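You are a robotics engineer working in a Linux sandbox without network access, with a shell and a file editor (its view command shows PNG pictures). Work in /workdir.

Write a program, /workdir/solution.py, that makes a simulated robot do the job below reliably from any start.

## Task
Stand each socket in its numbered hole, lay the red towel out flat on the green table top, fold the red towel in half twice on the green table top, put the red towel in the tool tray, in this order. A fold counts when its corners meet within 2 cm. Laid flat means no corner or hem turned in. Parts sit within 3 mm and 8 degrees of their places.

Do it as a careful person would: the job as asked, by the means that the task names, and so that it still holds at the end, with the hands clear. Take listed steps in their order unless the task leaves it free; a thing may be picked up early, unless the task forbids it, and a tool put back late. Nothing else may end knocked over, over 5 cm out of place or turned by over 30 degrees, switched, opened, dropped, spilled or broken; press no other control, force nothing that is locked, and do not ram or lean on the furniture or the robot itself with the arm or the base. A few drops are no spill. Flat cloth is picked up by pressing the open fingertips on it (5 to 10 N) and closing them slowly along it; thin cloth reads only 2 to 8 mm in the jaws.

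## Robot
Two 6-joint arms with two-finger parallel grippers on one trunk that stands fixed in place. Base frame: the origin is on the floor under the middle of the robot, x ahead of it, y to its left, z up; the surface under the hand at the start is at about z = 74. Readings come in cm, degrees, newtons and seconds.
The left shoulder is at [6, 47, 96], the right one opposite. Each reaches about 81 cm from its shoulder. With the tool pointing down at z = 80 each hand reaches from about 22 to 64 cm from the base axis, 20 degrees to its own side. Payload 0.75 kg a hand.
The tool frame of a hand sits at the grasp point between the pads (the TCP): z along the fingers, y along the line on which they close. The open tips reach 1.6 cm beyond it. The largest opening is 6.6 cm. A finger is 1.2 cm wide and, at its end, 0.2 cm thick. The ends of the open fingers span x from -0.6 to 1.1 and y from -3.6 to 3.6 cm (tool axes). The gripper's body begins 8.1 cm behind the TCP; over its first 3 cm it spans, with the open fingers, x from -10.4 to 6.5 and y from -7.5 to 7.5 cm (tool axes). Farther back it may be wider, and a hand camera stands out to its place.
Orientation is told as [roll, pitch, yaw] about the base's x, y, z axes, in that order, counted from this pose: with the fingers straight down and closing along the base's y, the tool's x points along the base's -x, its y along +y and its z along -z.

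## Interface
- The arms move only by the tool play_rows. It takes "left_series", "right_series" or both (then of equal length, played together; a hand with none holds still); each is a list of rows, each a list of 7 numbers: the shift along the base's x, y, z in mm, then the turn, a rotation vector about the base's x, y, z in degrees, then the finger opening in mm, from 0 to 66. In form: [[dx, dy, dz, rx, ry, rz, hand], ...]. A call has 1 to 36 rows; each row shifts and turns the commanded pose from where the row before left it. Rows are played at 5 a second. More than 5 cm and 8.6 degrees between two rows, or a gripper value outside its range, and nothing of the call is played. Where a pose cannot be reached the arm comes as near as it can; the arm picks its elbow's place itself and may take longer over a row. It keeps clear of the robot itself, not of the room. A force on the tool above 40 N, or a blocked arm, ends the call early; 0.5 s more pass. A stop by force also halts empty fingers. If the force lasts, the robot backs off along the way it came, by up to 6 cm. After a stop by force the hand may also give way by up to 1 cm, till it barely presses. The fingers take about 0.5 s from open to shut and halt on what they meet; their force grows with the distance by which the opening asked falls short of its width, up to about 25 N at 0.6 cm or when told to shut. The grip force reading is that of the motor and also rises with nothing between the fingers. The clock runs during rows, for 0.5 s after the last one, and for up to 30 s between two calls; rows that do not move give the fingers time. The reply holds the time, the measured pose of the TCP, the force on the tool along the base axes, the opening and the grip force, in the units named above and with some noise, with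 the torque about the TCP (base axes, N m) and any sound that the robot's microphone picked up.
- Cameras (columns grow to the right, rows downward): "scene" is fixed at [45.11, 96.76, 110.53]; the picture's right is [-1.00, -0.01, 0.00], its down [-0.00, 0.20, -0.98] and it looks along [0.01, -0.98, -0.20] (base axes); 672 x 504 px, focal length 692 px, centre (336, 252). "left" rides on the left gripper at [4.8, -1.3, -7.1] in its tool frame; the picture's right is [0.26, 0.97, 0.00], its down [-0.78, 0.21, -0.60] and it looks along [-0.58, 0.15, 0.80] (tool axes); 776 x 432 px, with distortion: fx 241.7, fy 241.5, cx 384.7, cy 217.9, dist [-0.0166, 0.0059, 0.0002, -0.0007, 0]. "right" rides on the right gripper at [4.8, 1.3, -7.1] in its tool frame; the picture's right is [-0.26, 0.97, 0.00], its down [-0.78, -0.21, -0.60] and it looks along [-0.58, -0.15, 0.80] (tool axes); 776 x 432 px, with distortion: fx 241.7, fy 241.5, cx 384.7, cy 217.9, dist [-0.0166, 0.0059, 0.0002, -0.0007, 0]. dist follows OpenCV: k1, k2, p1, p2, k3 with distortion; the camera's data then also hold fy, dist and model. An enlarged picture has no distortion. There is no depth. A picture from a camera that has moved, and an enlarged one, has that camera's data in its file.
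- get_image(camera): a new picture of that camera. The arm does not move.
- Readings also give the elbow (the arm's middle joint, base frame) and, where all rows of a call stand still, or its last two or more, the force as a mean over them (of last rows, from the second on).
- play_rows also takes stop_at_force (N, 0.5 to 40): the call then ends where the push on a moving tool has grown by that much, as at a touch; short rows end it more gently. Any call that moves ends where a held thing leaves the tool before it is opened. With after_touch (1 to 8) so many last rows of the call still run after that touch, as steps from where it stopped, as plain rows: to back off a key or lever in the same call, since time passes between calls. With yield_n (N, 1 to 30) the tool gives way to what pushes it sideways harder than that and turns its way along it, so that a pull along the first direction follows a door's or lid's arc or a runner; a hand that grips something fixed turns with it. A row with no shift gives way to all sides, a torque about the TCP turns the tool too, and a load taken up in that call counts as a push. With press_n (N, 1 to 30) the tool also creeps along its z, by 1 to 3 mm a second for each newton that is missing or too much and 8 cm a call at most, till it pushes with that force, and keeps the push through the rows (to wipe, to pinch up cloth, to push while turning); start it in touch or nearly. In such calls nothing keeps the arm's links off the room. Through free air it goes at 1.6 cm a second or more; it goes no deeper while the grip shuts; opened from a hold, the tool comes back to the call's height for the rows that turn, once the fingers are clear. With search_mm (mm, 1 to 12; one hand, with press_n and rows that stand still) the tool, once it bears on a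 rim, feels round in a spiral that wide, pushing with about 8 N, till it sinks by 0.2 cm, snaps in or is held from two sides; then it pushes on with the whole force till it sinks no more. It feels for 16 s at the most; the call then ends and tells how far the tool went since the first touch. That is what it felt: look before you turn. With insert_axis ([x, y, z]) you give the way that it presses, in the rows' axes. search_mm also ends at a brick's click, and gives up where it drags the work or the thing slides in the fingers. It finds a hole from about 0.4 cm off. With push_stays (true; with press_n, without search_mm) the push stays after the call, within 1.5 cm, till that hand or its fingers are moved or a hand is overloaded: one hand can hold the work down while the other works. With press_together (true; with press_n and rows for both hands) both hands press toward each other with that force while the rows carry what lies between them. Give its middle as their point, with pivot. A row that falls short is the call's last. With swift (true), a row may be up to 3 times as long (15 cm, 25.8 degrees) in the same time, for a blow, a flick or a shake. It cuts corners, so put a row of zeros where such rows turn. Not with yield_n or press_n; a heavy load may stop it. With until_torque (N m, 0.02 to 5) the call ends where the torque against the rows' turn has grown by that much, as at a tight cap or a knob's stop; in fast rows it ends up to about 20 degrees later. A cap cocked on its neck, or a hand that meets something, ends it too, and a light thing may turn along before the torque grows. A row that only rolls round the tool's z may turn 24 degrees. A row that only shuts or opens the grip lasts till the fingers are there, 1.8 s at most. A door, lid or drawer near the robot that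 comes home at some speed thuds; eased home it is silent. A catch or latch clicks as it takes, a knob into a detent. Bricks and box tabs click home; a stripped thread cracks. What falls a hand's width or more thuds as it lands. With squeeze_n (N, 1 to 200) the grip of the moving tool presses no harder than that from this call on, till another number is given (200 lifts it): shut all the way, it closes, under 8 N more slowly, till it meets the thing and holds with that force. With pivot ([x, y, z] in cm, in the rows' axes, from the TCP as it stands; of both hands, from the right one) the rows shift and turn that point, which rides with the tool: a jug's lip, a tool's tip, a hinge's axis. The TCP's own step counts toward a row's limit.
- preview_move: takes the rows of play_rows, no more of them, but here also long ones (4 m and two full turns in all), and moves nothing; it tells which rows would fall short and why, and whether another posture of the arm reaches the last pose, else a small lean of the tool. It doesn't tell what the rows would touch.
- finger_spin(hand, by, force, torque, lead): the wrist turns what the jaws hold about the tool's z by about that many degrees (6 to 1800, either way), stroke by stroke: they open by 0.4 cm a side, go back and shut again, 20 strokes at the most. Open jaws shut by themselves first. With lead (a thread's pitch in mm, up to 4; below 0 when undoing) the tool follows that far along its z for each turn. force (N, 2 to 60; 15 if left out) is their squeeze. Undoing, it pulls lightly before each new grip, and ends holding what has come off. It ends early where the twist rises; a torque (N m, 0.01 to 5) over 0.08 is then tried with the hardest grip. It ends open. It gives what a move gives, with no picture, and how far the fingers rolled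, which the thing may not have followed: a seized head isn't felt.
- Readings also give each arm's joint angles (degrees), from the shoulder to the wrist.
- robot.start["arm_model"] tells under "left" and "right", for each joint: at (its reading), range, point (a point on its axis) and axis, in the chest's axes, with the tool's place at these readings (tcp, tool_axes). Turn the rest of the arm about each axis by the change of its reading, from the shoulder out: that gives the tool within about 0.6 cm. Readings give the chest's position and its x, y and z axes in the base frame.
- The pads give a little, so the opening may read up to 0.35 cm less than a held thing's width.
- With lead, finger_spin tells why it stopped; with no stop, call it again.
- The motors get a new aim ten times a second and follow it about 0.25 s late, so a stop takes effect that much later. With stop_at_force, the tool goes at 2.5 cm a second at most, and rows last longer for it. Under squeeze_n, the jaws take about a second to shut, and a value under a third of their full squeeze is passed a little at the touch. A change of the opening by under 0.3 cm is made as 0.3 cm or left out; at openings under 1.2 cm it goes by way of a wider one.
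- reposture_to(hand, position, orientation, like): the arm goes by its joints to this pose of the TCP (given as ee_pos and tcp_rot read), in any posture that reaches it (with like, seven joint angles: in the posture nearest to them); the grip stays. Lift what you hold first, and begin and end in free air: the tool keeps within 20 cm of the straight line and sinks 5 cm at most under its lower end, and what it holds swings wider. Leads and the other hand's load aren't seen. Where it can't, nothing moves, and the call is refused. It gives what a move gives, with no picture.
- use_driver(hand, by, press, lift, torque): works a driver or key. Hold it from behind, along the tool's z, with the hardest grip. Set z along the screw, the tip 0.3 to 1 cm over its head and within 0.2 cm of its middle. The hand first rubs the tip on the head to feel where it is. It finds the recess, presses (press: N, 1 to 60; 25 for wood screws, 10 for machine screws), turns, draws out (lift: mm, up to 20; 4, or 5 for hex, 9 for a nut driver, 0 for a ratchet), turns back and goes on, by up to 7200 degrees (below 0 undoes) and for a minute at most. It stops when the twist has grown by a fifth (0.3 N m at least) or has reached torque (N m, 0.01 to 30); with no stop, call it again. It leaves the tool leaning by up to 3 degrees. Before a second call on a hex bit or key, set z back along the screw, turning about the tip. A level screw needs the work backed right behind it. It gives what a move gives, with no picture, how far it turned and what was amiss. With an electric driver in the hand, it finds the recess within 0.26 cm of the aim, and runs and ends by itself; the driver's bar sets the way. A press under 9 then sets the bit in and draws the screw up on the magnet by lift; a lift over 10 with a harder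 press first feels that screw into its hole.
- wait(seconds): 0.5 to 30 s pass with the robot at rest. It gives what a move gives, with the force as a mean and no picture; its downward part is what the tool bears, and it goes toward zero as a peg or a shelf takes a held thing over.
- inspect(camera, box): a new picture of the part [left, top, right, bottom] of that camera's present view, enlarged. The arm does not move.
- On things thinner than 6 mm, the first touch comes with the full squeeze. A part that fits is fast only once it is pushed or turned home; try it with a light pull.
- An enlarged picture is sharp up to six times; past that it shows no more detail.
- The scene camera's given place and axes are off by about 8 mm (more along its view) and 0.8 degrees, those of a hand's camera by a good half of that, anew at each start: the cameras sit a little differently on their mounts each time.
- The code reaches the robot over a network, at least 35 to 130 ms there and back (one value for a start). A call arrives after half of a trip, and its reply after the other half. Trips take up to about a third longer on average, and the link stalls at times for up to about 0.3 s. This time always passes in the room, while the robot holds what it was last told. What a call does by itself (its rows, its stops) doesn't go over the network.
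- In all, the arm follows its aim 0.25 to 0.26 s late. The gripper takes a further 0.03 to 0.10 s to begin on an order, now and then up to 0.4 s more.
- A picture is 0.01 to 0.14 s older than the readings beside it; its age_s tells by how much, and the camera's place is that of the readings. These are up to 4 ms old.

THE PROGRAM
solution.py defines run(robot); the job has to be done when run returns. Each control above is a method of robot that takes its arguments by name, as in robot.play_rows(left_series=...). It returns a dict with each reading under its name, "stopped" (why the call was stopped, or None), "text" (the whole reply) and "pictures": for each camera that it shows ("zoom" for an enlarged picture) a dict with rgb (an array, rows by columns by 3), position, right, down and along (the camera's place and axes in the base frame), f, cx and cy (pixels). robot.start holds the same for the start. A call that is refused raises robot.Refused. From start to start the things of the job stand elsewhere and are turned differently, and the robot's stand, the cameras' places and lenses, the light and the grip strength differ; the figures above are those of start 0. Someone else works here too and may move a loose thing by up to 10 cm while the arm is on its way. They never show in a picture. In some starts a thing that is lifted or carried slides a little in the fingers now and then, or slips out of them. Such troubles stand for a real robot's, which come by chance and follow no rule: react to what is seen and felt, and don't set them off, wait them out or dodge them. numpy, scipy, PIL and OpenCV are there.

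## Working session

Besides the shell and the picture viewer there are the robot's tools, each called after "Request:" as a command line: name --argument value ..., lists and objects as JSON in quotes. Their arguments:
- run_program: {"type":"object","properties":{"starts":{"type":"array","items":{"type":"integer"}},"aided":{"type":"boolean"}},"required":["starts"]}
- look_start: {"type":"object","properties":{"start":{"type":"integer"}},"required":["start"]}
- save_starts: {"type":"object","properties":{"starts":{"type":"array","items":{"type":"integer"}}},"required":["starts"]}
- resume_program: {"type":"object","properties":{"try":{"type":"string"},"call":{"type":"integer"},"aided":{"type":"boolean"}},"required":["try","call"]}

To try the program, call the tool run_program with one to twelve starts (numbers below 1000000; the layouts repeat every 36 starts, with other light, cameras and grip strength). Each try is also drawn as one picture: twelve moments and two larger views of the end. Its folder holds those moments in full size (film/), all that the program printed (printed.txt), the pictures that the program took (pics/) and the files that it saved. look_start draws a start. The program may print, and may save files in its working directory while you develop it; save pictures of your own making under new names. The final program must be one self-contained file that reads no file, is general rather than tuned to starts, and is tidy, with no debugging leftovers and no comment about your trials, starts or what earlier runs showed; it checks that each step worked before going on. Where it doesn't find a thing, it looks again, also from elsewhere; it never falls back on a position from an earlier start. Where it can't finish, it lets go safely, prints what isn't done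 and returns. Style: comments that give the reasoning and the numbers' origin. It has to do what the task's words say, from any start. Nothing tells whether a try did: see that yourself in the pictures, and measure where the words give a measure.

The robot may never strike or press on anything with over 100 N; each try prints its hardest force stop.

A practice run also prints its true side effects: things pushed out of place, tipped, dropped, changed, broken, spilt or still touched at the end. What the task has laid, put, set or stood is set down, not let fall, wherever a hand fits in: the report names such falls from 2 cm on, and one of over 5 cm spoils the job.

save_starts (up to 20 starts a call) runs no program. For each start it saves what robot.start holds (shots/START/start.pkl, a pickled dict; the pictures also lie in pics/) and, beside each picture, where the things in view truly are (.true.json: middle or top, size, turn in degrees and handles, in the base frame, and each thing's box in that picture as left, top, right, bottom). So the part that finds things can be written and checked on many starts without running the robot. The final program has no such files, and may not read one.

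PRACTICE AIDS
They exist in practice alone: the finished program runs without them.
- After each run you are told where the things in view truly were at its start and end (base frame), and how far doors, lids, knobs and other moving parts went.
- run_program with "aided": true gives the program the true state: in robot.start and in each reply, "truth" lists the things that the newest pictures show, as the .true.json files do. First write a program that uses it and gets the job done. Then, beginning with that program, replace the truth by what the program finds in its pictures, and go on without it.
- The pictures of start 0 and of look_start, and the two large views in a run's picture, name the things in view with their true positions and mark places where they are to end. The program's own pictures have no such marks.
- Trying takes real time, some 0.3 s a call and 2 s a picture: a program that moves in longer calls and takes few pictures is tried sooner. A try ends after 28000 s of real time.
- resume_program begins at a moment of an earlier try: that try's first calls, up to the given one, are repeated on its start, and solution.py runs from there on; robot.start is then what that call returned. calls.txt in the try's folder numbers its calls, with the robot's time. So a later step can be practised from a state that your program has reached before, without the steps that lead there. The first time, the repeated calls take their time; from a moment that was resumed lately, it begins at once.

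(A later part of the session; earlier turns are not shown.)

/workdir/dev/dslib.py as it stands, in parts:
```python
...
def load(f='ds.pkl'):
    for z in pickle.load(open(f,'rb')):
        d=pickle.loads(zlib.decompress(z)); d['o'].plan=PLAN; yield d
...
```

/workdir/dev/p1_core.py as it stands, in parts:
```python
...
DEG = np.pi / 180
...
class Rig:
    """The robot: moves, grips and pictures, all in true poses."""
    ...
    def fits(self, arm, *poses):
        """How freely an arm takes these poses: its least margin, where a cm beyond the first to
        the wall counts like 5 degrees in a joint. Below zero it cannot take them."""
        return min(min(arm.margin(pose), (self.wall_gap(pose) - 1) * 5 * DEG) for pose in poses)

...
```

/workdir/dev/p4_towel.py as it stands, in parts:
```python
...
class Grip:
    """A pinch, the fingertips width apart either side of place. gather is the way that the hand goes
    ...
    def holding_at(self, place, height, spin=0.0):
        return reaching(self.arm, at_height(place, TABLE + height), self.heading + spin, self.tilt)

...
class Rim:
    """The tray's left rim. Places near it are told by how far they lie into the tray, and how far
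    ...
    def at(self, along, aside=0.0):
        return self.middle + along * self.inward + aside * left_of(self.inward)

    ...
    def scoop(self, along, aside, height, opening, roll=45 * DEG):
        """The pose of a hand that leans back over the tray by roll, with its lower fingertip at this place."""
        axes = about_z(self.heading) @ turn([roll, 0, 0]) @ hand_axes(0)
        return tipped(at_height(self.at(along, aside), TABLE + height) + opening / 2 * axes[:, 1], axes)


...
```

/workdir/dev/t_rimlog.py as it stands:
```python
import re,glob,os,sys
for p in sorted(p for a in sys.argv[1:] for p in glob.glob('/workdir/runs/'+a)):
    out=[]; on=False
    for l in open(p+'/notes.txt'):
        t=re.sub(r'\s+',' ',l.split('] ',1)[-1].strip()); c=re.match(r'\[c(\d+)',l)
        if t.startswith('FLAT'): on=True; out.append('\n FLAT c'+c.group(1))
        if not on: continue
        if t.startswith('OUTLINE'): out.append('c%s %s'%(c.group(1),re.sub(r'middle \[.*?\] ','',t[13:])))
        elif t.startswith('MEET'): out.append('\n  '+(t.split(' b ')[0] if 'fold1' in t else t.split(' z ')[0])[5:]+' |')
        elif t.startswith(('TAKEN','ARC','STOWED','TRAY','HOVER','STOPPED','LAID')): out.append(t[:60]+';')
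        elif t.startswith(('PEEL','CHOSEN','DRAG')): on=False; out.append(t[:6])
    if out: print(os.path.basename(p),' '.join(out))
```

```bash
cd /workdir/dev; sed -n 312,352p p1_core.py; echo -------; grep -n "def \|^class " p4_towel_050.py | sed -n 28,90p; sed -n '/def fold_lengthwise/,/def look_at_tray/p' p4_towel_050.py
```

```text
        where = np.r_[where, np.full(rest, where[-1])]
        legs = np.minimum(where.astype(int), len(marks) - 2)
        rows = {arm: arm.rows([between(path[i], path[i + 1], w - i) for i, w in zip(legs, where)])
                for arm, path in paths.items()}
        rows = within_row_limits(rows)
        count = len(next(iter(rows.values())))
        openings = {arm: [(openings or {}).get(arm, arm.asked)] * count for arm in paths}
        return self.play(rows, openings, **options)

    def go(self, arm, *path, opening=None, **options):
        return self.move({arm: path}, openings=None if opening is None else {arm: opening}, **options)

    def settle(self, goals, within=0.15, tries=3):
        """Correct what friction left of the last move, until each TCP is at its goal."""
        for _ in range(tries):
            off = {arm: [goal] for arm, goal in goals.items() if norm(arm.pose()[0] - goal[0]) > within}
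            if not off:
                return True
            self.move(off, speed=5)
        return all(norm(arm.pose()[0] - goal[0]) <= 2 * within for arm, goal in goals.items())

    def jaws(self, openings, **options):
        """Stand still and take the jaws through these openings ({arm: [cm, ...]})."""
        rows = {arm: [(np.zeros(6), None)] * len(steps) for arm, steps in openings.items()}
        return self.play(rows, openings, **options)

    def unwind(self, arm, pose):
        """If an arm's wrist has flipped over, go to a pose in the usual posture."""
        if abs(arm.read[3]) > 120 * DEG or arm.read[4] < 0:
            joints = arm.inverse(pose) - arm.errors[:6]
            place, axes = arm.forward(joints)
            reply = self.robot.reposture_to(
                hand=arm.name, position=place.tolist(), like=np.insert(joints * arm.signs / DEG, 2, 0).tolist(),
                orientation=Rotation.from_matrix(axes @ hand_axes(0).T).as_euler("xyz", degrees=True).tolist())
            for each in self.arms:
                each.take(reply)

    def look(self, arm):
        return View(self.robot.get_image(camera=arm.name)["pictures"][arm.name], arm)


-------
215:    def margin(self):
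218:    def holding_at(self, place, height, spin=0.0):
221:    def turned(self, spin):
224:    def undoing(self, place):
236:class Hands:
239:    def __init__(self, rig, tray, block):
244:    def unobstructed(self, grip):
252:    def grips_at(self, arm, place, across, width, gather=0.0, roll=0.0, cost=0.0, least_tilt=0.0):
265:    def corner_grips(self, arm, tip, least_tilt=0.0):
275:    def edge_grips(self, arm, edge, normal, width, roll, depth):
280:    def pair(self, choices, end):
290:            def key_poses():
304:    def holding(self, grips):
307:    def hover(self, grips, outline):
318:    def press_down(self, grips, force):
326:    def ease_off(self, depths, height):
330:    def slide_jaws(self, grips, openings):
336:    def pinch(self, grips, force):
359:    def unpinch(self, grips):
370:    def let_go(self, grips):
376:    def lift_off(self, grips):
380:    def give_up(self, grips):
395:    def carry(self, grips, ways, **options):
399:    def lay(self, grips, ends, toward, stops):
401:        def through(stops, **options):
413:    def drag_over_edge(self, grips, ends, hanging, height):
420:    def touch_down(self, grips, ends, toward, hanging, run, height):
429:    def trail(self, grip):
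441:    def stretch(self, grips):
446:        def part(by):
459:class Towel(Hands):
462:    def __init__(self, rig, tray, block):
473:    def look(self, near=MIDDLE):
500:    def hem(self, a, b):
505:    def promise(self, a, b):
511:    def far_end(self, hanging):
515:    def spreading_grips(self, a, b):
527:    def spread(self, grips, outward, hem):
533:        def rising(grip, share):
562:    def drag(self, grip, shift):
571:    def take(self, grips, tips):
582:    def open_further(self):
616:    def peel(self):
636:    def fold_lengthwise(self):
660:    def right_end(self, before, forward):
672:    def hem_stays(self, arm, outward):
681:    def lay_back(self, grip, place, outward):
690:    def lift_hems(self, arm, facing, bite):
706:    def fold_crosswise(self, bite):
736:    def stow(self, bite):
758:    def look_at_tray(self):
772:    def count_round(self):
778:    def lay_flat(self):
793:    def fold_twice(self, slack):
810:    def put_away(self):
    def fold_lengthwise(self):
        """The first fold: each hand pinches one end of the long middle line. Lifted by that ridge, the
        towel falls in half by itself; nothing has to be aimed at a corner, and no corner is creased."""
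        rig, outline = self.rig, self.outline
        hanging = (FLAT[0] - FOLD_PINCH) / 2
        end = rig.front + 5 + hanging
        grips = self.pair(lambda arm, tilt: self.grips_at(
            arm, outline.corners[int(arm is rig.right)].mean(0) - arm.side * 1.8 * outline.leftward,
            bearing(outline.outward), FOLD_PINCH, least_tilt=tilt), end)
        note('FOLD1', bool(grips))  # dev
        if not grips:
            return self.open_further()
        if not self.hover(grips, outline):
            return None
        if not self.pinch(grips, 7.0):
            return self.unpinch(grips)
        width = norm(rig.left.tip() - rig.right.tip())
        lifted = self.carry(grips, [[grip.holding_at(grip.arm.tip(), hanging + 3)] for grip in grips], speed=8, rest=1)
        tw('up')  # dev
        grips = [grip.turned(-bearing(outline.outward)) for grip in grips]
        if lifted and self.drag_over_edge(grips, [np.array([end, STRIP + grip.arm.side * width / 2]) for grip in grips], hanging, 2.2):
            return self.let_go(grips)
        return self.give_up(grips)

    def right_end(self, before, forward):
        """The middle of the strip's right end, seen by the right hand while the left one holds the other."""
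        rig, arm = self.rig, self.rig.right
        # The fingers leave the picture free from 3 cm behind the camera to 17 cm ahead of it.
        rig.go(arm, *arm.by_joints(reaching(arm, at_height(before - 4.5 * forward, 100), bearing(-forward), 0)), speed=20, rest=2)
        view = rig.look(arm)
        rig.go(arm, *arm.by_joints(looking(arm, (36, -40, 104))), speed=20)
        try:
            return Outline([view], (CLOTH_PLAN.points - before) @ forward > -13).side(forward)[0].mean(0)
        except Trouble:
            return None

    def hem_stays(self, arm, outward):
        """Whether a hand that has lifted an edge has left a hem behind. Cloth in the jaws narrows to
        a point at the fingertips; a layer that has stayed shows red right beside the outer finger."""
        view, (place, axes) = self.rig.look(arm), arm.pose()
        beside = [place + axes @ [x, 0, TIP] + at_height(out * outward, 0) for x in np.linspace(0, 0.8, 9) for out in (0.8, 1.0, 1.2)]
        columns, rows = view.pixels(np.array(beside)).round().astype(int).T
        note('BAND', view.red()[rows, columns].sum() - view.green()[rows, columns].sum(), arm.opening); tw('lifted')  # dev
        return view.red()[rows, columns].sum() >= view.green()[rows, columns].sum()

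    def lay_back(self, grip, place, outward):
        """Put a bitten edge back, and sweep its hem out flat with the inner finger."""
        arm = grip.arm
        note('LAY BACK')  # dev
        self.carry([grip], [[grip.holding_at(place, 1.6)]], speed=8)
        self.rig.jaws({arm: [2.0, 4.0]})
        self.rig.go(arm, *[shifted(arm.pose(), at_height(3 * outward, height)) for height in (0, 4)], speed=6)
        self.lift_off([grip])

    def lift_hems(self, arm, facing, bite):
        """Bite the middle of a side and lift it; gives the grip if all hems have come along, else lets go."""
        ends, normal = self.outline.side(facing)
        edge = ends.mean(0)
        grips = self.edge_grips(arm, edge, normal, *bite[:3])
        note('FOLD2' if arm is self.rig.left else 'STOW', bool(grips), edge, 'kind', bite[0], round(bite[1] / DEG), bite[3])  # dev
        if not grips:
            return self.peel()
        grip, = grips
        if not self.hover(grips, self.outline):
            return None
        if not self.pinch(grips, bite[3]):
            return self.let_go(grips)
        lifted = self.carry(grips, [[grip.holding_at(arm.tip(), 2.5), grip.holding_at(edge - 3 * normal, 6.5)]], speed=7, rest=1)
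        return self.lay_back(grip, edge - 1.2 * normal, normal) if not lifted or self.hem_stays(arm, normal) else grip

    def fold_crosswise(self, bite):
        """The second fold: the left hand takes both layers by the middle of the strip's left end
        and leads them over to the right end, on an arc flat enough to leave the lower half at rest."""
        arm = self.rig.left
        (near, normal), (far, forward) = [(ends.mean(0), normal) for ends, normal in map(self.outline.side, ((0, 1), (0, -1)))]
        grip = self.lift_hems(arm, normal, bite)
        if not grip:
            return None
        # The cloth slides under the inner finger by chance amounts. Drawn taut, the strip tells by
        # its other end how much of its length is in the jaws.
        drawn = self.carry([grip], [[grip.holding_at(near - 1.5 * normal, 2.2), grip.holding_at(near + 0.7 * normal, 2.0)]], speed=6)
        start, seen = arm.tip()[:2], self.right_end(far, forward)
        held = np.inf if seen is None else norm(far - near) - norm(seen - start)
        note('BITE', held, 'tip', arm.tip(), 'seen', seen, 'was', far); tw('dragged')  # dev
        # More than one step of the weave in the jaws is a ridge, whose outer side would stay turned in.
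        if not drawn or not -1 < held < 2.3:
            return self.lay_back(grip, start, normal)
        # The hand goes 1.2 past the end. That draws the lower half along a little, and the bend comes
        # out tight, with the hems level: a slack bend leaves the upper half short.
        end = seen + (1.2 - held) * unit(seen - start) - [0.2, 0]
        radius = norm(end - start) / 2
        arc = [grip.holding_at(start + share * (end - start), height) for share, height in (
            (0.08, 9), (0.25, 0.65 * radius), (0.5, 0.85 * radius), (0.75, 0.55 * radius), (0.9, 5.5), (0.97, 3.2))]
        if self.carry([grip], [arc], speed=8):
            self.carry([grip], [[grip.holding_at(end, 1.6)]], speed=4, rest=1)
        note('ARC', arm.tip(), end, np.arccos(-arm.pose()[1][2, 2]) / DEG); tw('down')  # dev
        return self.let_go([grip])

    # ------------------------------------------------------------ into the tray

    def stow(self, bite):
        """Take the folded towel by its four hems, which face the tray, and draw it in over the rim;
        True if it has come so far. The jaws keep the hems together: drawn by its bend, the towel
        would unroll by a step of the weave, and a hem left out would be turned under at the rim."""
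        rig, arm = self.rig, self.rig.right
        toward = max(direction(self.tray[2] + np.arange(4) * np.pi / 2).T, key=lambda way: -way[1])
        normal = self.outline.side(toward)[1]
        grip = self.lift_hems(arm, normal, bite)
        if not grip:
            return False
        grip.tilt, start, spin = 0, arm.tip()[:2], wrap(bearing(toward) - bearing(normal))
        # The towel's middle trails 8.3 behind the fingertips, and the hand is 7.5 wide to each side.
        end = np.maximum(self.tray[:2] + 8.3 * toward, [0, rig.wall + 8.5])
        run = (end - start) @ toward
        # It comes in line with the tray in the first half of the way, and trails straight in the second.
        way = [grip.holding_at(end - short * run * toward + aside * (start - end + run * toward), height, (1 - aside) * spin)
               for short, aside, height in ((0.9, 0.7, 5), (0.62, 0.05, 5.5), (0.3, 0, 5.5), (0.05, 0, 4.2), (0, 0, 2.2))]
        self.carry([grip], [way], speed=7, rest=1)
        note('STOWED', arm.tip(), arm.opening); rig.look(arm); tw('down')  # dev
        self.let_go([grip])
        return True

    def look_at_tray(self):
```

```bash
cd /workdir/dev; python3 t_rimlog.py '056_*' | cut -c1-200 | grep -v "^ *$" | head -150; ls ../runs | cut -d_ -f1 | uniq -c | tail -32 | tr '\n' ' '
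```

```text
056_start156 
 FLAT c269 c298 566 [14.59 14.68] [38.5 38.64] 0.49 1 over [ 2.11 -7.86 2.89 6.8 ] 
  fold1 a [0.4 0.5] [0.6 0.3] | TAKEN [ 0.34 -0.37] 76.62 0.24 33.00; LAID [-33.46 -0.72] 76.63 -33.74; ARC [ 1.11 -0.56] 77.27 1.34; c319 274 [14.88 15.05] [19.1 17.68] 1.11 2 over [ 3.17 -7.83 1.93 
  fold2 a [ 0.5 -1. ] [0.3 0.6] b [-0.8 0.1] [-1. 1.7] max 1.97 | TAKEN [ 0.28 -0.43] 76.63 0.38 32.90; TRAY [43.9, -48.2, 75.1]; STOWED [ 43.63 -52.67 76.01] 0.38 11.66 [43.9, -48.2, 75.1]; 
  stow a [ 0.6 -1.3] [-0.2 0.5] b [-0.5 -0.1] [-1.3 1.7] max 2.14 | c337 304 [14.73 15.24] [20.52 20.19] 0.89 beyond -1.10 None
056_start157 
 FLAT c247 c276 546 [14.76 13.82] [38.4 38.39] 0.74 1 over [ 2.57 -7.66 3.31 6.14] 
  fold1 a [ 1.8 -1. ] [-0.3 -1. ] | TAKEN [ 0.74 -0.63] 76.39 0.00 25.20; c291 544 [14.73 13.81] [38.38 38.03] 0.83 1 over [ 2.65 -7.7 3.13 6.1 ] 
  fold2 a [ 1.7 -0.8] [-0.3 -1. ] b [ 2.1 -38.2] [ 0.1 -38.4] max 39.24 | TAKEN [ 0.7 -0.87] 76.43 0.00 24.60; c306 538 [14.71 13.82] [38.01 37.63] 0.70 1 over [ 2.33 -7.64 2.69 6.18] 
  fold2 a [0.7 1.6] [-0.3 -1. ] b [ 1.1 -35.8] [ 0.1 -38.4] max 38.40 | TAKEN [ 0.56 -0.62] 76.64 0.13 32.10; LAID [-33.38 -1.02] 75.55 -33.95; ARC [ 1.5 -0.67] 77.14 1.55; c327 276 [13.8 15.89] [23.4
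  fold2 a [-14.9 -12.6] [-2.8 0.4] b [-2.6 3.1] [ 9.5 16.1] max 19.94 | c333 283 [13.21 17.58] [24.79 17.76] 7.09 None DRAG r
056_start159 
 FLAT c237 c267 565 [14.43 14.81] [38.33 39.27] 0.82 1 over [ 2.15 -7.3 2.97 7.49] 
  fold1 a [-0.3 0.6] [ 0.1 -0.2] | TAKEN [0.57 0.25] 76.65 0.23 33.40; LAID [-33.31 -0.21] 76.05 -33.91; ARC [1.48 0.16] 77.18 1.51; c288 294 [15.04 17.13] [19.17 18.19] 1.36 None over [ 3.2 -9.26 2.6
  fold2 a [-4.8 -1.9] [-2.7 0.8] b [1.7 0.5] [3.8 3.2] max 6.93 | c294 303 [14.97 17.71] [19.77 18.39] 1.33 None DRAG r
056_start160 
 FLAT c324 c353 571 [14.91 14.8 ] [38.39 38.79] 0.66 1 over [ 2.18 -7.23 2.82 7.56] 
  fold1 a [-0.6 -0.1] [-0.4 0. ] | TAKEN [0.33 0.02] 76.73 0.22 29.50; LAID [-32.9 -0.09] 75.53 -33.73; ARC [1.16 0.19] 77.18 1.33; c374 281 [15.12 14.84] [18.23 19.35] 0.45 2 over [ 3.04 -7.04 3.52 7
  fold2 a [-0.6 -0.4] [-1.2 0.8] b [-0.5 0.2] [-1.1 1.4] max 1.97 | TAKEN [0.27 0.34] 76.68 0.41 29.00; TRAY [38.2, -48.9, 75.1]; STOWED [ 38.44 -52.43 75.99] 0.46 10.48 [38.2, -48.9, 75.1]; 
  stow a [-0.4 -0.2] [-1.1 1.4] b [-0.5 0. ] [-1.2 1.6] max 2.13 | c392 310 [14.97 14.6 ] [21.22 20.57] 0.95 beyond 0.54 None c398 252 [14.32 14.53] [19.73 16.24] 1.21 None over [19.76 -7.49 17.3 6.82
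  stow a [-0.4 -0.2] [-1.1 1.4] b [-0.5 0. ] [-1.2 1.6] max 2.13 | c404 286 [14.89 14.96] [19.13 19.23] 0.63 2 PEEL r
056_start161 
 FLAT c253 c282 567 [14.68 14.89] [38.4 38.26] 0.60 1 over [ 2.15 -7.94 2.5 6.95] 
  fold1 a [0.6 0. ] [0.4 0.3] | TAKEN [ 0.52 -0.44] 76.64 0.24 33.10; LAID [-33.53 -0.77] 75.70 -34.09; ARC [ 1.53 -0.52] 77.10 1.69; c303 275 [15.03 14.61] [19.12 18.25] 0.62 2 over [ 3.24 -7.35 2.17
  fold2 a [ 0.2 -0.3] [0.6 0. ] b [-0.4 0.6] [0. 0.9] max 1.08 | TAKEN [ 0.44 -0.08] 76.63 0.39 33.30; TRAY [40.4, -48.6, 75.1]; STOWED [ 41.55 -52.75 76.18] 0.39 7.95 [40.4, -48.6, 75.1]; 
  stow a [ 0.5 -0.6] [ 0.4 -0.2] b [0. 0.2] [-0.1 0.6] max 0.94 | c321 304 [14.98 14.71] [20.7 20.34] 0.31 beyond -1.35 None
056_start162 
 FLAT c238 c267 565 [14.49 15.01] [38.5 38.29] 0.92 1 over [ 1.93 -7.6 2.33 7.41] 
  fold1 a [-0.5 0.1] [-0.5 -0.3] | TAKEN [ 0.3 -0.13] 76.62 0.19 22.30; LAID [-33.75 -0.45] 75.70 -34.07; ARC [ 1.47 -0.09] 77.32 1.67; c288 326 [15.82 21.94] [15.11 23.27] 4.06 None over [-0.8 -7.25 
  fold2 a [ -8.7 -14.7] [-15.6 6.2] b [0.1 2.6] [-6.8 23.5] max 24.46 | c294 341 [15.62 24.63] [14.35 25.63] 5.54 None DRAG r
056_start163 
 FLAT c359 c388 564 [14.9 14.55] [38.34 38.57] 0.54 1 over [ 2.18 -7.38 2.4 7.17] 
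  fold1 a [ 0.4 -0.2] [ 0.7 -0.6] | TAKEN [ 0.5 -0. ] 76.65 0.21 26.20; LAID [-33.76 -0.36] 76.04 -34.10; ARC [ 1.55 -0.13] 77.03 1.70; c409 284 [15.77 15.09] [19.32 18.32] 1.51 2 over [ 3.34 -8.06 1.
  fold2 a [-0.1 0. ] [ 0.7 -0.2] b [-1.9 1.8] [-1.1 1.6] max 2.62 | TAKEN [ 0.35 -0.42] 76.62 0.39 26.00; TRAY [39.6, -49.4, 75.1]; STOWED [ 39.25 -53.64 75.96] 0.42 6.52 [39.6, -49.4, 75.1]; 
  stow a [ 0. -0.1] [ 0.7 -0.5] b [-1.5 1.3] [-0.8 0.9] max 2.05 | c427 307 [15.32 14.91] [20.34 21.17] 1.62 beyond -1.20 None
056_start164 
 FLAT c432 c461 559 [14.47 14.9 ] [37.92 38.27] 0.62 1 over [ 1.82 -7.17 2.26 7.73] 
  fold1 a [0.2 0.6] [0.6 0.3] | TAKEN [0.38 0.25] 76.69 0.21 32.80; LAID [-33.7 0.27] 75.61 -34.24; ARC [1.79 0.13] 77.02 1.84; c482 287 [22.31 14.6 ] [18.66 19.05] 3.59 None over [ 4.45 -8.89 0.78 5.
  fold2 a [15.2 4.1] [ 4.8 16.4] b [ 7.6 -11.7] [-2.8 0.6] max 17.53 | c488 300 [21.6 16.07] [20.14 18.03] 2.99 None DRAG r
056_start175 
 FLAT c405 c434 570 [15.02 14.77] [38.21 38.89] 0.84 1 over [ 1.89 -7.48 3.15 7.24] 
  fold1 a [0. 0.7] [-0.3 -0.3] | TAKEN [ 0.37 -0.08] 76.67 0.24 33.20; LAID [-33. -0.59] 75.55 -33.74; ARC [1.24 0.06] 77.28 1.34; c455 280 [14.86 15.45] [18.35 18.73] 0.74 2 over [ 2.22 -7.36 2.35 8.
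  fold2 a [-0.3 1. ] [ 0.6 -0.5] b [0.4 0.9] [ 1.3 -0.6] max 1.43 | TAKEN [0.38 0.33] 76.70 0.54 4.10; TRAY [43.1, -46.8, 75.1]; STOWED [ 43.46 -51.65 75.79] 0.54 11.28 [43.1, -46.8, 75.1]; 
  stow a [-0.2 1. ] [ 0.4 -0.3] b [0.6 0.7] [ 1.2 -0.6] max 1.34 | c473 302 [14.9 15.21] [20.2 20.16] 0.44 beyond -1.94 None
056_start179 
 FLAT c236 c265 573 [14.67 14.98] [38.29 39.06] 0.79 1 over [ 2.07 -7.7 3. 7.25] 
  fold1 a [-0.4 0.2] [-0.5 -0.2] | TAKEN [ 0.71 -0.18] 76.57 0.22 24.80; LAID [-33.57 -0.6 ] 75.92 -34.07; ARC [ 1.46 -0.32] 77.14 1.67; c286 294 [14.7 16.68] [18.5 19.34] 1.86 None over [ 2.19 -7.57 
  fold2 a [-0.3 0.3] [-2. 1.5] b [-1.9 -0.2] [-3.6 1. ] max 4.11 | c292 305 [14.38 17.51] [18.83 19.83] 1.90 None DRAG r 
 FLAT c557
056_start180 
 FLAT c334 c363 569 [14.65 14.78] [38.37 38.64] 0.61 1 over [ 1.82 -7.62 2.75 7.14] 
  fold1 a [-0.7 0.1] [-0.6 -0.4] | TAKEN [ 0.76 -0.34] 76.44 0.20 32.70; LAID [-34.01 -0.02] 74.72 -34.37; ARC [ 1.88 -0.15] 76.99 1.97; c384 298 [14.99 17.04] [19.16 19.1 ] 2.52 None over [ 2.4 -7.43
  fold2 a [-0.5 0.5] [-0.2 0.2] b [-3.6 -1.2] [-3.3 -1.5] max 3.93 | c390 311 [14.67 18.05] [19.04 20.02] 2.64 None DRAG r
      1 025       1 026       1 027      12 028       1 029       1 030       1 031       1 032       1 033       1 034       1 035      12 036       1 037       1 038       1 039       1 040       1 041      12 042       1 043       1 044       1 045       1 046       1 047       1 048       1 049      12 050       1 051       1 052       1 053       1 054       1 055      12 056 
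```

```bash
cd /workdir/dev; cat t_rim.py; cat devlib.py | head -60; grep -n "top \|\] top\|taken\|\] laid\|\] down\|\] under" ../runs/056_start163/notes.txt | tail -12 | cut -c1-260; cat mkres.py | head -40
```

```text
# usage: t_rim.py COLS run:call ... top views with the draped level
from t_out import *
ims=[];lab=[]; cols=int(sys.argv[1])
for a in sys.argv[2:]:
    n,cs=a.split(':'); n=n.replace('_','_start'); r=Run(n); O=outlines(r)
    if '-' in cs: lo,hi=map(int,cs.split('-')); sel=[x for x in O if lo<=x[0]<=hi]
    else: sel=[next(x for x in O if x[0]>=int(c)) for c in cs.split(',')]
    for c,views in sel:
        T=r.truth[c]; tr=T['tool tray']; rim=Rim(np.array([*tr['centre'][:2],tr['yaw']*DEG])); lev=rim.draped()
        o=Outline(views,lev); P=CLOTH_PLAN
        for v in (views if os.environ.get('EACH') else [None]):
            if v is None:
                acc=0;w=0
                for u in views:
                    m=(u.from_above(P,lev,np.float32(unhidden(u)))>.99)/norm(P.points-u.pose()[0][:2]).clip(10)**4; acc=acc+m[...,None]*u.from_above(P,lev); w=w+m[...,None]
                im=(acc/(w+1e-12)).astype(np.uint8)
            else: im=v.from_above(P,lev)
            k=2; im=cv2.resize(im[:,:,::-1],None,fx=k,fy=k); px=lambda p:np.int32((np.asarray(p)[...,:2]-P.low)/P.cell*k)[...,::-1].copy()
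            cv2.polylines(im,[px(o.line)],True,(255,255,255),1); cv2.polylines(im,[px(o.corners.reshape(4,2)[[0,1,3,2]])],True,(255,0,0),1)
            for i,p in enumerate(T['red towel']['own_corners']): cv2.circle(im,tuple(int(a) for a in px(p)),2,(255,255,0),-1)
            lo_=px((rim.middle[0]-14,-44)); hi_=px((rim.middle[0]+14,8)); ims.append(im[lo_[1]:hi_[1],lo_[0]:hi_[0]][::-1,::-1].copy()); lab.append('%s c%d'%(n.replace('start',''),c))
mont(ims,'/workdir/v/a.jpg',cols,min(700,1400//cols),lab)
import pickle, numpy as np, cv2, json, glob, os
def loadpic(f):
    d=json.load(open(f[:-4]+'.json')); d={k:(np.array(v,float) if isinstance(v,list) else v) for k,v in d.items()}
    d['rgb']=cv2.imread(f)[:,:,::-1].copy(); return d
def start(s): return pickle.load(open(f'/workdir/shots/{s}/start.pkl','rb'))
class Fake:
    def __init__(s,st): s.start=st
def true(s):
    th={}
    for c in ('scene','right','left'):
        for t in json.load(open(f'/workdir/shots/{s%36}/pics/000_{c}.true.json'))['things']: th[t['name']]=t
    return th
class Run:
    """Views of a recorded run, keyed by my call number."""
    def __init__(s,name,core=None):
        import p1_core as C
        d='/workdir/runs/'+name; s.d=d
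        s.log=pickle.load(open(d+'/log.pkl','rb')); s.state={k:v for k,v in pickle.load(open(d+'/state.pkl','rb')).items()}
        st=s.log[0][2]
        if 'arm_model' not in st or len(st.get('pictures',{}))<3: st=pickle.loads([v for k,v in s.state.items() if k[1]=='start'][0])
        s.rig=C.Rig(Fake(st)); s.V={}; s.truth={}; s.pose={}; T={t['name']:t for t in st.get('truth',[])}
        fs=sorted((f for f in glob.glob(d+'/pics/*.png') if '/000_' not in f),key=lambda f:int(os.path.basename(f).split('_')[0]))
        n=sum(1 for x in s.log[1:] if x[0] in('get_image','inspect')); fs=fs[len(fs)-n:]; s.files={}
        for c,(n,a,r) in enumerate(s.log):
            if c==0: continue
            T=dict(T); T.update({t['name']:t for t in r.get('truth',[])}); s.truth[c]=T
            if n in('get_image','inspect'):
                f=fs[len(s.files)]; s.files[c]=f
                if a['camera']!='scene': s.V[c]=C.View(loadpic(f),getattr(s.rig,a['camera']))
            elif 'left_ee_pos' in r:
                for arm in s.rig.arms: arm.take(r)
        s.errors()
    def get(s,tag,upto=1e9):
        k=[k for k in s.state if k[1]==tag and k[0]<=upto]
        return pickle.loads(s.state[max(k)]) if k else None
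    def errors(s,upto=1e9):
        e=s.get('errors',upto)
        if e is not None:
            for a,x in zip(s.rig.arms,e): a.errors=x
181:[c292 t422 w1380] down 77.50 [[58.3, 20.6, 74.3], [33.8, 17.3, 74.2], [30.8, -14.9, 74.1], [59.8, -18.3, 74.1]] 0.93
194:[c320 t469 w1539] down 78.60 [[52.8, 15.7, 74.9], [28.8, 20.6, 74.2], [27.8, -18.1, 74.1], [51.9, -13.6, 74.1]] 0.88
207:[c348 t516 w1714] down 78.60 [[58.6, 18.4, 74.5], [33.2, 16.2, 74.5], [33.7, -12.9, 74.7], [57.3, -19.8, 74.1]] 0.86
220:[c378 t575 w1896] down 79.90 [[33.8, 1.8, 74.1], [33.5, 2.1, 74.4], [31.9, -36.3, 76.2], [32.6, -37.1, 75.5]] 0.43
227:[c393 t595 w1953] under 77.80 [[33.8, 1.7, 74.1], [33.4, 1.9, 74.5], [32.4, -35.9, 76.9], [33.1, -36.7, 76.6]] 0.49
229:[c395 t596 w1965] taken 78.10 [[33.8, 1.7, 74.1], [33.4, 1.9, 74.5], [32.7, -36.1, 77.6], [33.7, -36.7, 77.0]] 0.48
231:[c397 t611 w2020] laid 78.70 [[31.5, -36.1, 76.8], [31.7, -36.1, 76.4], [32.6, 1.4, 76.6], [33.2, 0.4, 77.3]] 0.48
232:[c399 t615 w2038] top 90.70 [[31.5, -35.1, 77.0], [31.6, -35.2, 76.8], [32.7, -18.5, 90.4], [33.5, -19.0, 90.4]] 0.30
234:[c401 t620 w2059] down 78.90 [[31.5, -35.8, 76.4], [31.5, -35.8, 76.3], [32.7, -37.2, 77.1], [33.5, -37.5, 77.1]] 0.25
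241:[c414 t639 w2088] under 79.50 [[31.4, -35.4, 76.9], [31.5, -35.5, 76.7], [32.6, -37.0, 77.4], [33.3, -37.2, 77.4]] 0.26
243:[c416 t641 w2095] taken 80.00 [[31.6, -35.5, 77.1], [31.6, -35.7, 77.0], [32.4, -36.6, 78.1], [33.3, -37.0, 78.2]] 0.25
246:[c418 t646 w2117] down 79.30 [[32.5, -55.0, 77.3], [32.5, -55.5, 76.3], [33.1, -54.4, 78.7], [34.1, -55.0, 78.8]] 0.23
"""usage: mkres.py RUN:CALL ...  -> res.py, with what a resumed program needs of the earlier try."""
from devlib import *
import sys, base64, p1_core as C
out={}
for a in sys.argv[1:]:
    n,c=a.split(':'); c=int(c); r=Run(n)
    while r.log[c][0]!='play_rows': c-=1
    base=r.get('resumed') or {}
    off=base.get('call',0)
    st=pickle.loads([v for k,v in r.state.items() if k[1]=='start'][0])
    rig=C.Rig(Fake(st)); last=None
    for name,k,rep in r.log[:c-off+1]:
        if 'left_ee_pos' in rep:
            last=rep
            for arm in rig.arms: arm.take(rep)
    e=r.get('errors')
    txt=open(r.d+'/notes.txt').read()
    wall,front=[float(x) for x in [l for l in txt.splitlines() if '] wall' in l][0].split()[-2:]]
    small=dict(st); small['pictures']={c_:dict(p,rgb=p['rgb'][::8,::8].copy()) for c_,p in st['pictures'].items()}; small.pop('truth',None); small.pop('text',None)
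    extra={t:r.get(t,c-off) for t in ('tray',)}
    assert r.log[c-off][0]=='play_rows', r.log[c-off][0]
    out[tuple(np.round(last['left_ee_pos'][:2]+last['right_ee_pos'][:2],1))+(round(last['t']),)]=dict(start=small,errors=e,wall=wall,front=front,call=c,name=n,balance=[a.balance for a in rig.arms],truth=r.truth[c-off],**extra)
    print(a,c,last['t'],r.truth[c-off]['red towel']['own_corners'])
open('res.py','w').write('''
import base64, zlib
RESUME = pickle.loads(zlib.decompress(base64.b64decode(%r)))
def resumed(robot):
    now = robot.start
    key = min(RESUME, key=lambda k: abs(k[4] - now['t']) + norm(np.array(k[:4]) - (now['left_ee_pos'][:2] + now['right_ee_pos'][:2])))
    s = RESUME[key]; robot.start = s['start']; keep('start', s['start']); keep('errors', s['errors']); keep('resumed', dict(call=s['call']))
    for k, v in s['truth'].items(): TRUTH.setdefault(k, v)
    rig = Rig(robot); rig.wall, rig.front = s['wall'], s['front']; note('RESUMED', s['name'], s['call']); note('wall', rig.wall, rig.front)
    for arm, e, b in zip(rig.arms, s['errors'], s['balance']):
        arm.errors, arm.balance = e, b; arm.read = np.array(now[arm.name + '_joint angles'])[MOVING_JOINTS] * DEG * arm.signs; arm.take(now)
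        arm.asked = 0.0 if arm.opening < 1.5 else arm.opening
    rig.saved = s
    return rig
'''%base64.b64encode(__import__('zlib').compress(pickle.dumps(out))).decode())
```

```bash
cd /workdir/dev; cat > t_k.py <<'E'
from p4_towel import *
import pickle
np.set_printoptions(precision=2, suppress=True, linewidth=200)
log=pickle.load(open('../runs/056_start163/log.pkl','rb'))
class R: start=log[0][2]
rig=Rig(R); rig.wall=-63.6; arm=rig.right
for tray in ([44,-48,np.pi/2],[38,-49,np.pi/2+0.08],[47,-46,np.pi/2-0.08]):
    rim=Rim(np.array(tray)); print('rim',rim.middle, rim.inward)
    for along,h in ((0,6),(-4,20),(-8,41),(9,41),(16,41),(8,36),(0,32),(-10,26),(-20,20),(-28,15),(-31,10),(-33,4)):
        p=Grip(arm,rim.at(0),rim.heading).holding_at(rim.at(along),h)
        print(along,h,'z',p[1][:,2],'| margins by roll',[ (r,int(rig.fits(arm,rim.scoop(along,0,h,0,r*DEG))/DEG)) for r in (-45,-30,-15,0,15,30,45,60)])
E
python3 t_k.py
```

```text
rim [ 44.   -33.75] [-0. -1.]
0 6 z [ 0. -0. -1.] | margins by roll [(-45, 26), (-30, 34), (-15, 40), (0, 32), (15, 28), (30, 31), (45, 38), (60, 31)]
-4 20 z [ 0. -0. -1.] | margins by roll [(-45, 20), (-30, 30), (-15, 40), (0, 49), (15, 50), (30, 48), (45, 48), (60, 33)]
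-8 41 z [ 0.04  0.02 -1.  ] | margins by roll [(-45, -18), (-30, -17), (-15, -16), (0, 1), (15, 15), (30, 26), (45, 33), (60, 37)]
9 41 z [ 0. -0. -1.] | margins by roll [(-45, 5), (-30, 6), (-15, 8), (0, 10), (15, 12), (30, 14), (45, 1), (60, -12)]
16 41 z [ 0. -0. -1.] | margins by roll [(-45, 13), (-30, 13), (-15, 12), (0, 10), (15, 9), (30, -12), (45, -33), (60, -47)]
8 36 z [ 0. -0. -1.] | margins by roll [(-45, 11), (-30, 15), (-15, 18), (0, 21), (15, 23), (30, 24), (45, 6), (60, -7)]
0 32 z [ 0. -0. -1.] | margins by roll [(-45, 8), (-30, 14), (-15, 21), (0, 28), (15, 34), (30, 37), (45, 37), (60, 32)]
-10 26 z [ 0. -0. -1.] | margins by roll [(-45, 3), (-30, 13), (-15, 25), (0, 36), (15, 46), (30, 53), (45, 50), (60, 32)]
-20 20 z [ 0. -0. -1.] | margins by roll [(-45, -16), (-30, -10), (-15, 20), (0, 36), (15, 43), (30, 41), (45, 37), (60, 23)]
-28 15 z [ 0. -0. -1.] | margins by roll [(-45, -16), (-30, -16), (-15, -16), (0, 17), (15, 30), (30, 35), (45, 28), (60, 16)]
-31 10 z [ 0. -0. -1.] | margins by roll [(-45, -16), (-30, -16), (-15, -16), (0, 9), (15, 23), (30, 28), (45, 24), (60, 10)]
-33 4 z [ 0.03  0.03 -1.  ] | margins by roll [(-45, -16), (-30, -16), (-15, -16), (0, 0), (15, 14), (30, 20), (45, 20), (60, 4)]
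rim [ 36.86 -34.8 ] [ 0.08 -1.  ]
0 6 z [ 0.  0. -1.] | margins by roll [(-45, 35), (-30, 43), (-15, 33), (0, 25), (15, 23), (30, 29), (45, 39), (60, 25)]
-4 20 z [ 0.  0. -1.] | margins by roll [(-45, 26), (-30, 36), (-15, 46), (0, 52), (15, 47), (30, 47), (45, 48), (60, 36)]
-8 41 z [ 0.  0. -1.] | margins by roll [(-45, -10), (-30, -4), (-15, 3), (0, 12), (15, 20), (30, 27), (45, 32), (60, 33)]
9 41 z [ 0.  0. -1.] | margins by roll [(-45, 9), (-30, 11), (-15, 13), (0, 14), (15, 14), (30, 12), (45, -4), (60, -19)]
16 41 z [ 0.  0. -1.] | margins by roll [(-45, 17), (-30, 17), (-15, 16), (0, 14), (15, 7), (30, -18), (45, -39), (60, -54)]
8 36 z [ 0.  0. -1.] | margins by roll [(-45, 15), (-30, 19), (-15, 22), (0, 24), (15, 24), (30, 21), (45, 0), (60, -14)]
0 32 z [ 0.  0. -1.] | margins by roll [(-45, 13), (-30, 19), (-15, 26), (0, 31), (15, 35), (30, 36), (45, 34), (60, 25)]
-10 26 z [ 0.  0. -1.] | margins by roll [(-45, 11), (-30, 21), (-15, 31), (0, 41), (15, 49), (30, 52), (45, 49), (60, 33)]
-20 20 z [ 0.  0. -1.] | margins by roll [(-45, 5), (-30, 19), (-15, 34), (0, 48), (15, 45), (30, 36), (45, 34), (60, 21)]
-28 15 z [ 0.  0. -1.] | margins by roll [(-45, -16), (-30, 9), (-15, 27), (0, 37), (15, 40), (30, 28), (45, 23), (60, 9)]
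-31 10 z [ 0.  0. -1.] | margins by roll [(-45, -16), (-30, -16), (-15, 18), (0, 29), (15, 35), (30, 21), (45, 19), (60, 0)]
-33 4 z [ 0.  0. -1.] | margins by roll [(-45, -16), (-30, -16), (-15, 9), (0, 21), (15, 28), (30, 15), (45, 15), (60, -7)]
rim [ 48.14 -31.8 ] [-0.08 -1.  ]
0 6 z [ 0. -0. -1.] | margins by roll [(-45, 17), (-30, 25), (-15, 32), (0, 37), (15, 31), (30, 31), (45, 35), (60, 26)]
-4 20 z [ 0. -0. -1.] | margins by roll [(-45, 10), (-30, 21), (-15, 33), (0, 45), (15, 49), (30, 47), (45, 47), (60, 30)]
-8 41 z [ 0.19  0.1  -0.98] | margins by roll [(-45, -18), (-30, -16), (-15, -16), (0, -16), (15, -16), (30, 19), (45, 35), (60, 38)]
9 41 z [ 0. -0. -1.] | margins by roll [(-45, -2), (-30, -2), (-15, 0), (0, 5), (15, 11), (30, 16), (45, 10), (60, -4)]
16 41 z [ 0. -0. -1.] | margins by roll [(-45, 6), (-30, 6), (-15, 6), (0, 7), (15, 9), (30, -3), (45, -24), (60, -39)]
8 36 z [ 0. -0. -1.] | margins by roll [(-45, 4), (-30, 8), (-15, 13), (0, 18), (15, 23), (30, 26), (45, 15), (60, 0)]
0 32 z [ 0. -0. -1.] | margins by roll [(-45, -1), (-30, 6), (-15, 14), (0, 24), (15, 32), (30, 38), (45, 41), (60, 37)]
-10 26 z [ 0. -0. -1.] | margins by roll [(-45, -16), (-30, -16), (-15, 12), (0, 29), (15, 42), (30, 50), (45, 49), (60, 32)]
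-20 20 z [ 0. -0. -1.] | margins by roll [(-45, -16), (-30, -16), (-15, -16), (0, 6), (15, 30), (30, 38), (45, 37), (60, 25)]
-28 15 z [ 0.16  0.15 -0.98] | margins by roll [(-45, -16), (-30, -16), (-15, -16), (0, -16), (15, 6), (30, 24), (45, 28), (60, 21)]
-31 10 z [ 0.18  0.19 -0.97] | margins by roll [(-45, -16), (-30, -16), (-15, -16), (0, -16), (15, -16), (30, 16), (45, 20), (60, 17)]
-33 4 z [ 0.2   0.22 -0.95] | margins by roll [(-45, -16), (-30, -16), (-15, -16), (0, -16), (15, -16), (30, 7), (45, 11), (60, 10)]
```

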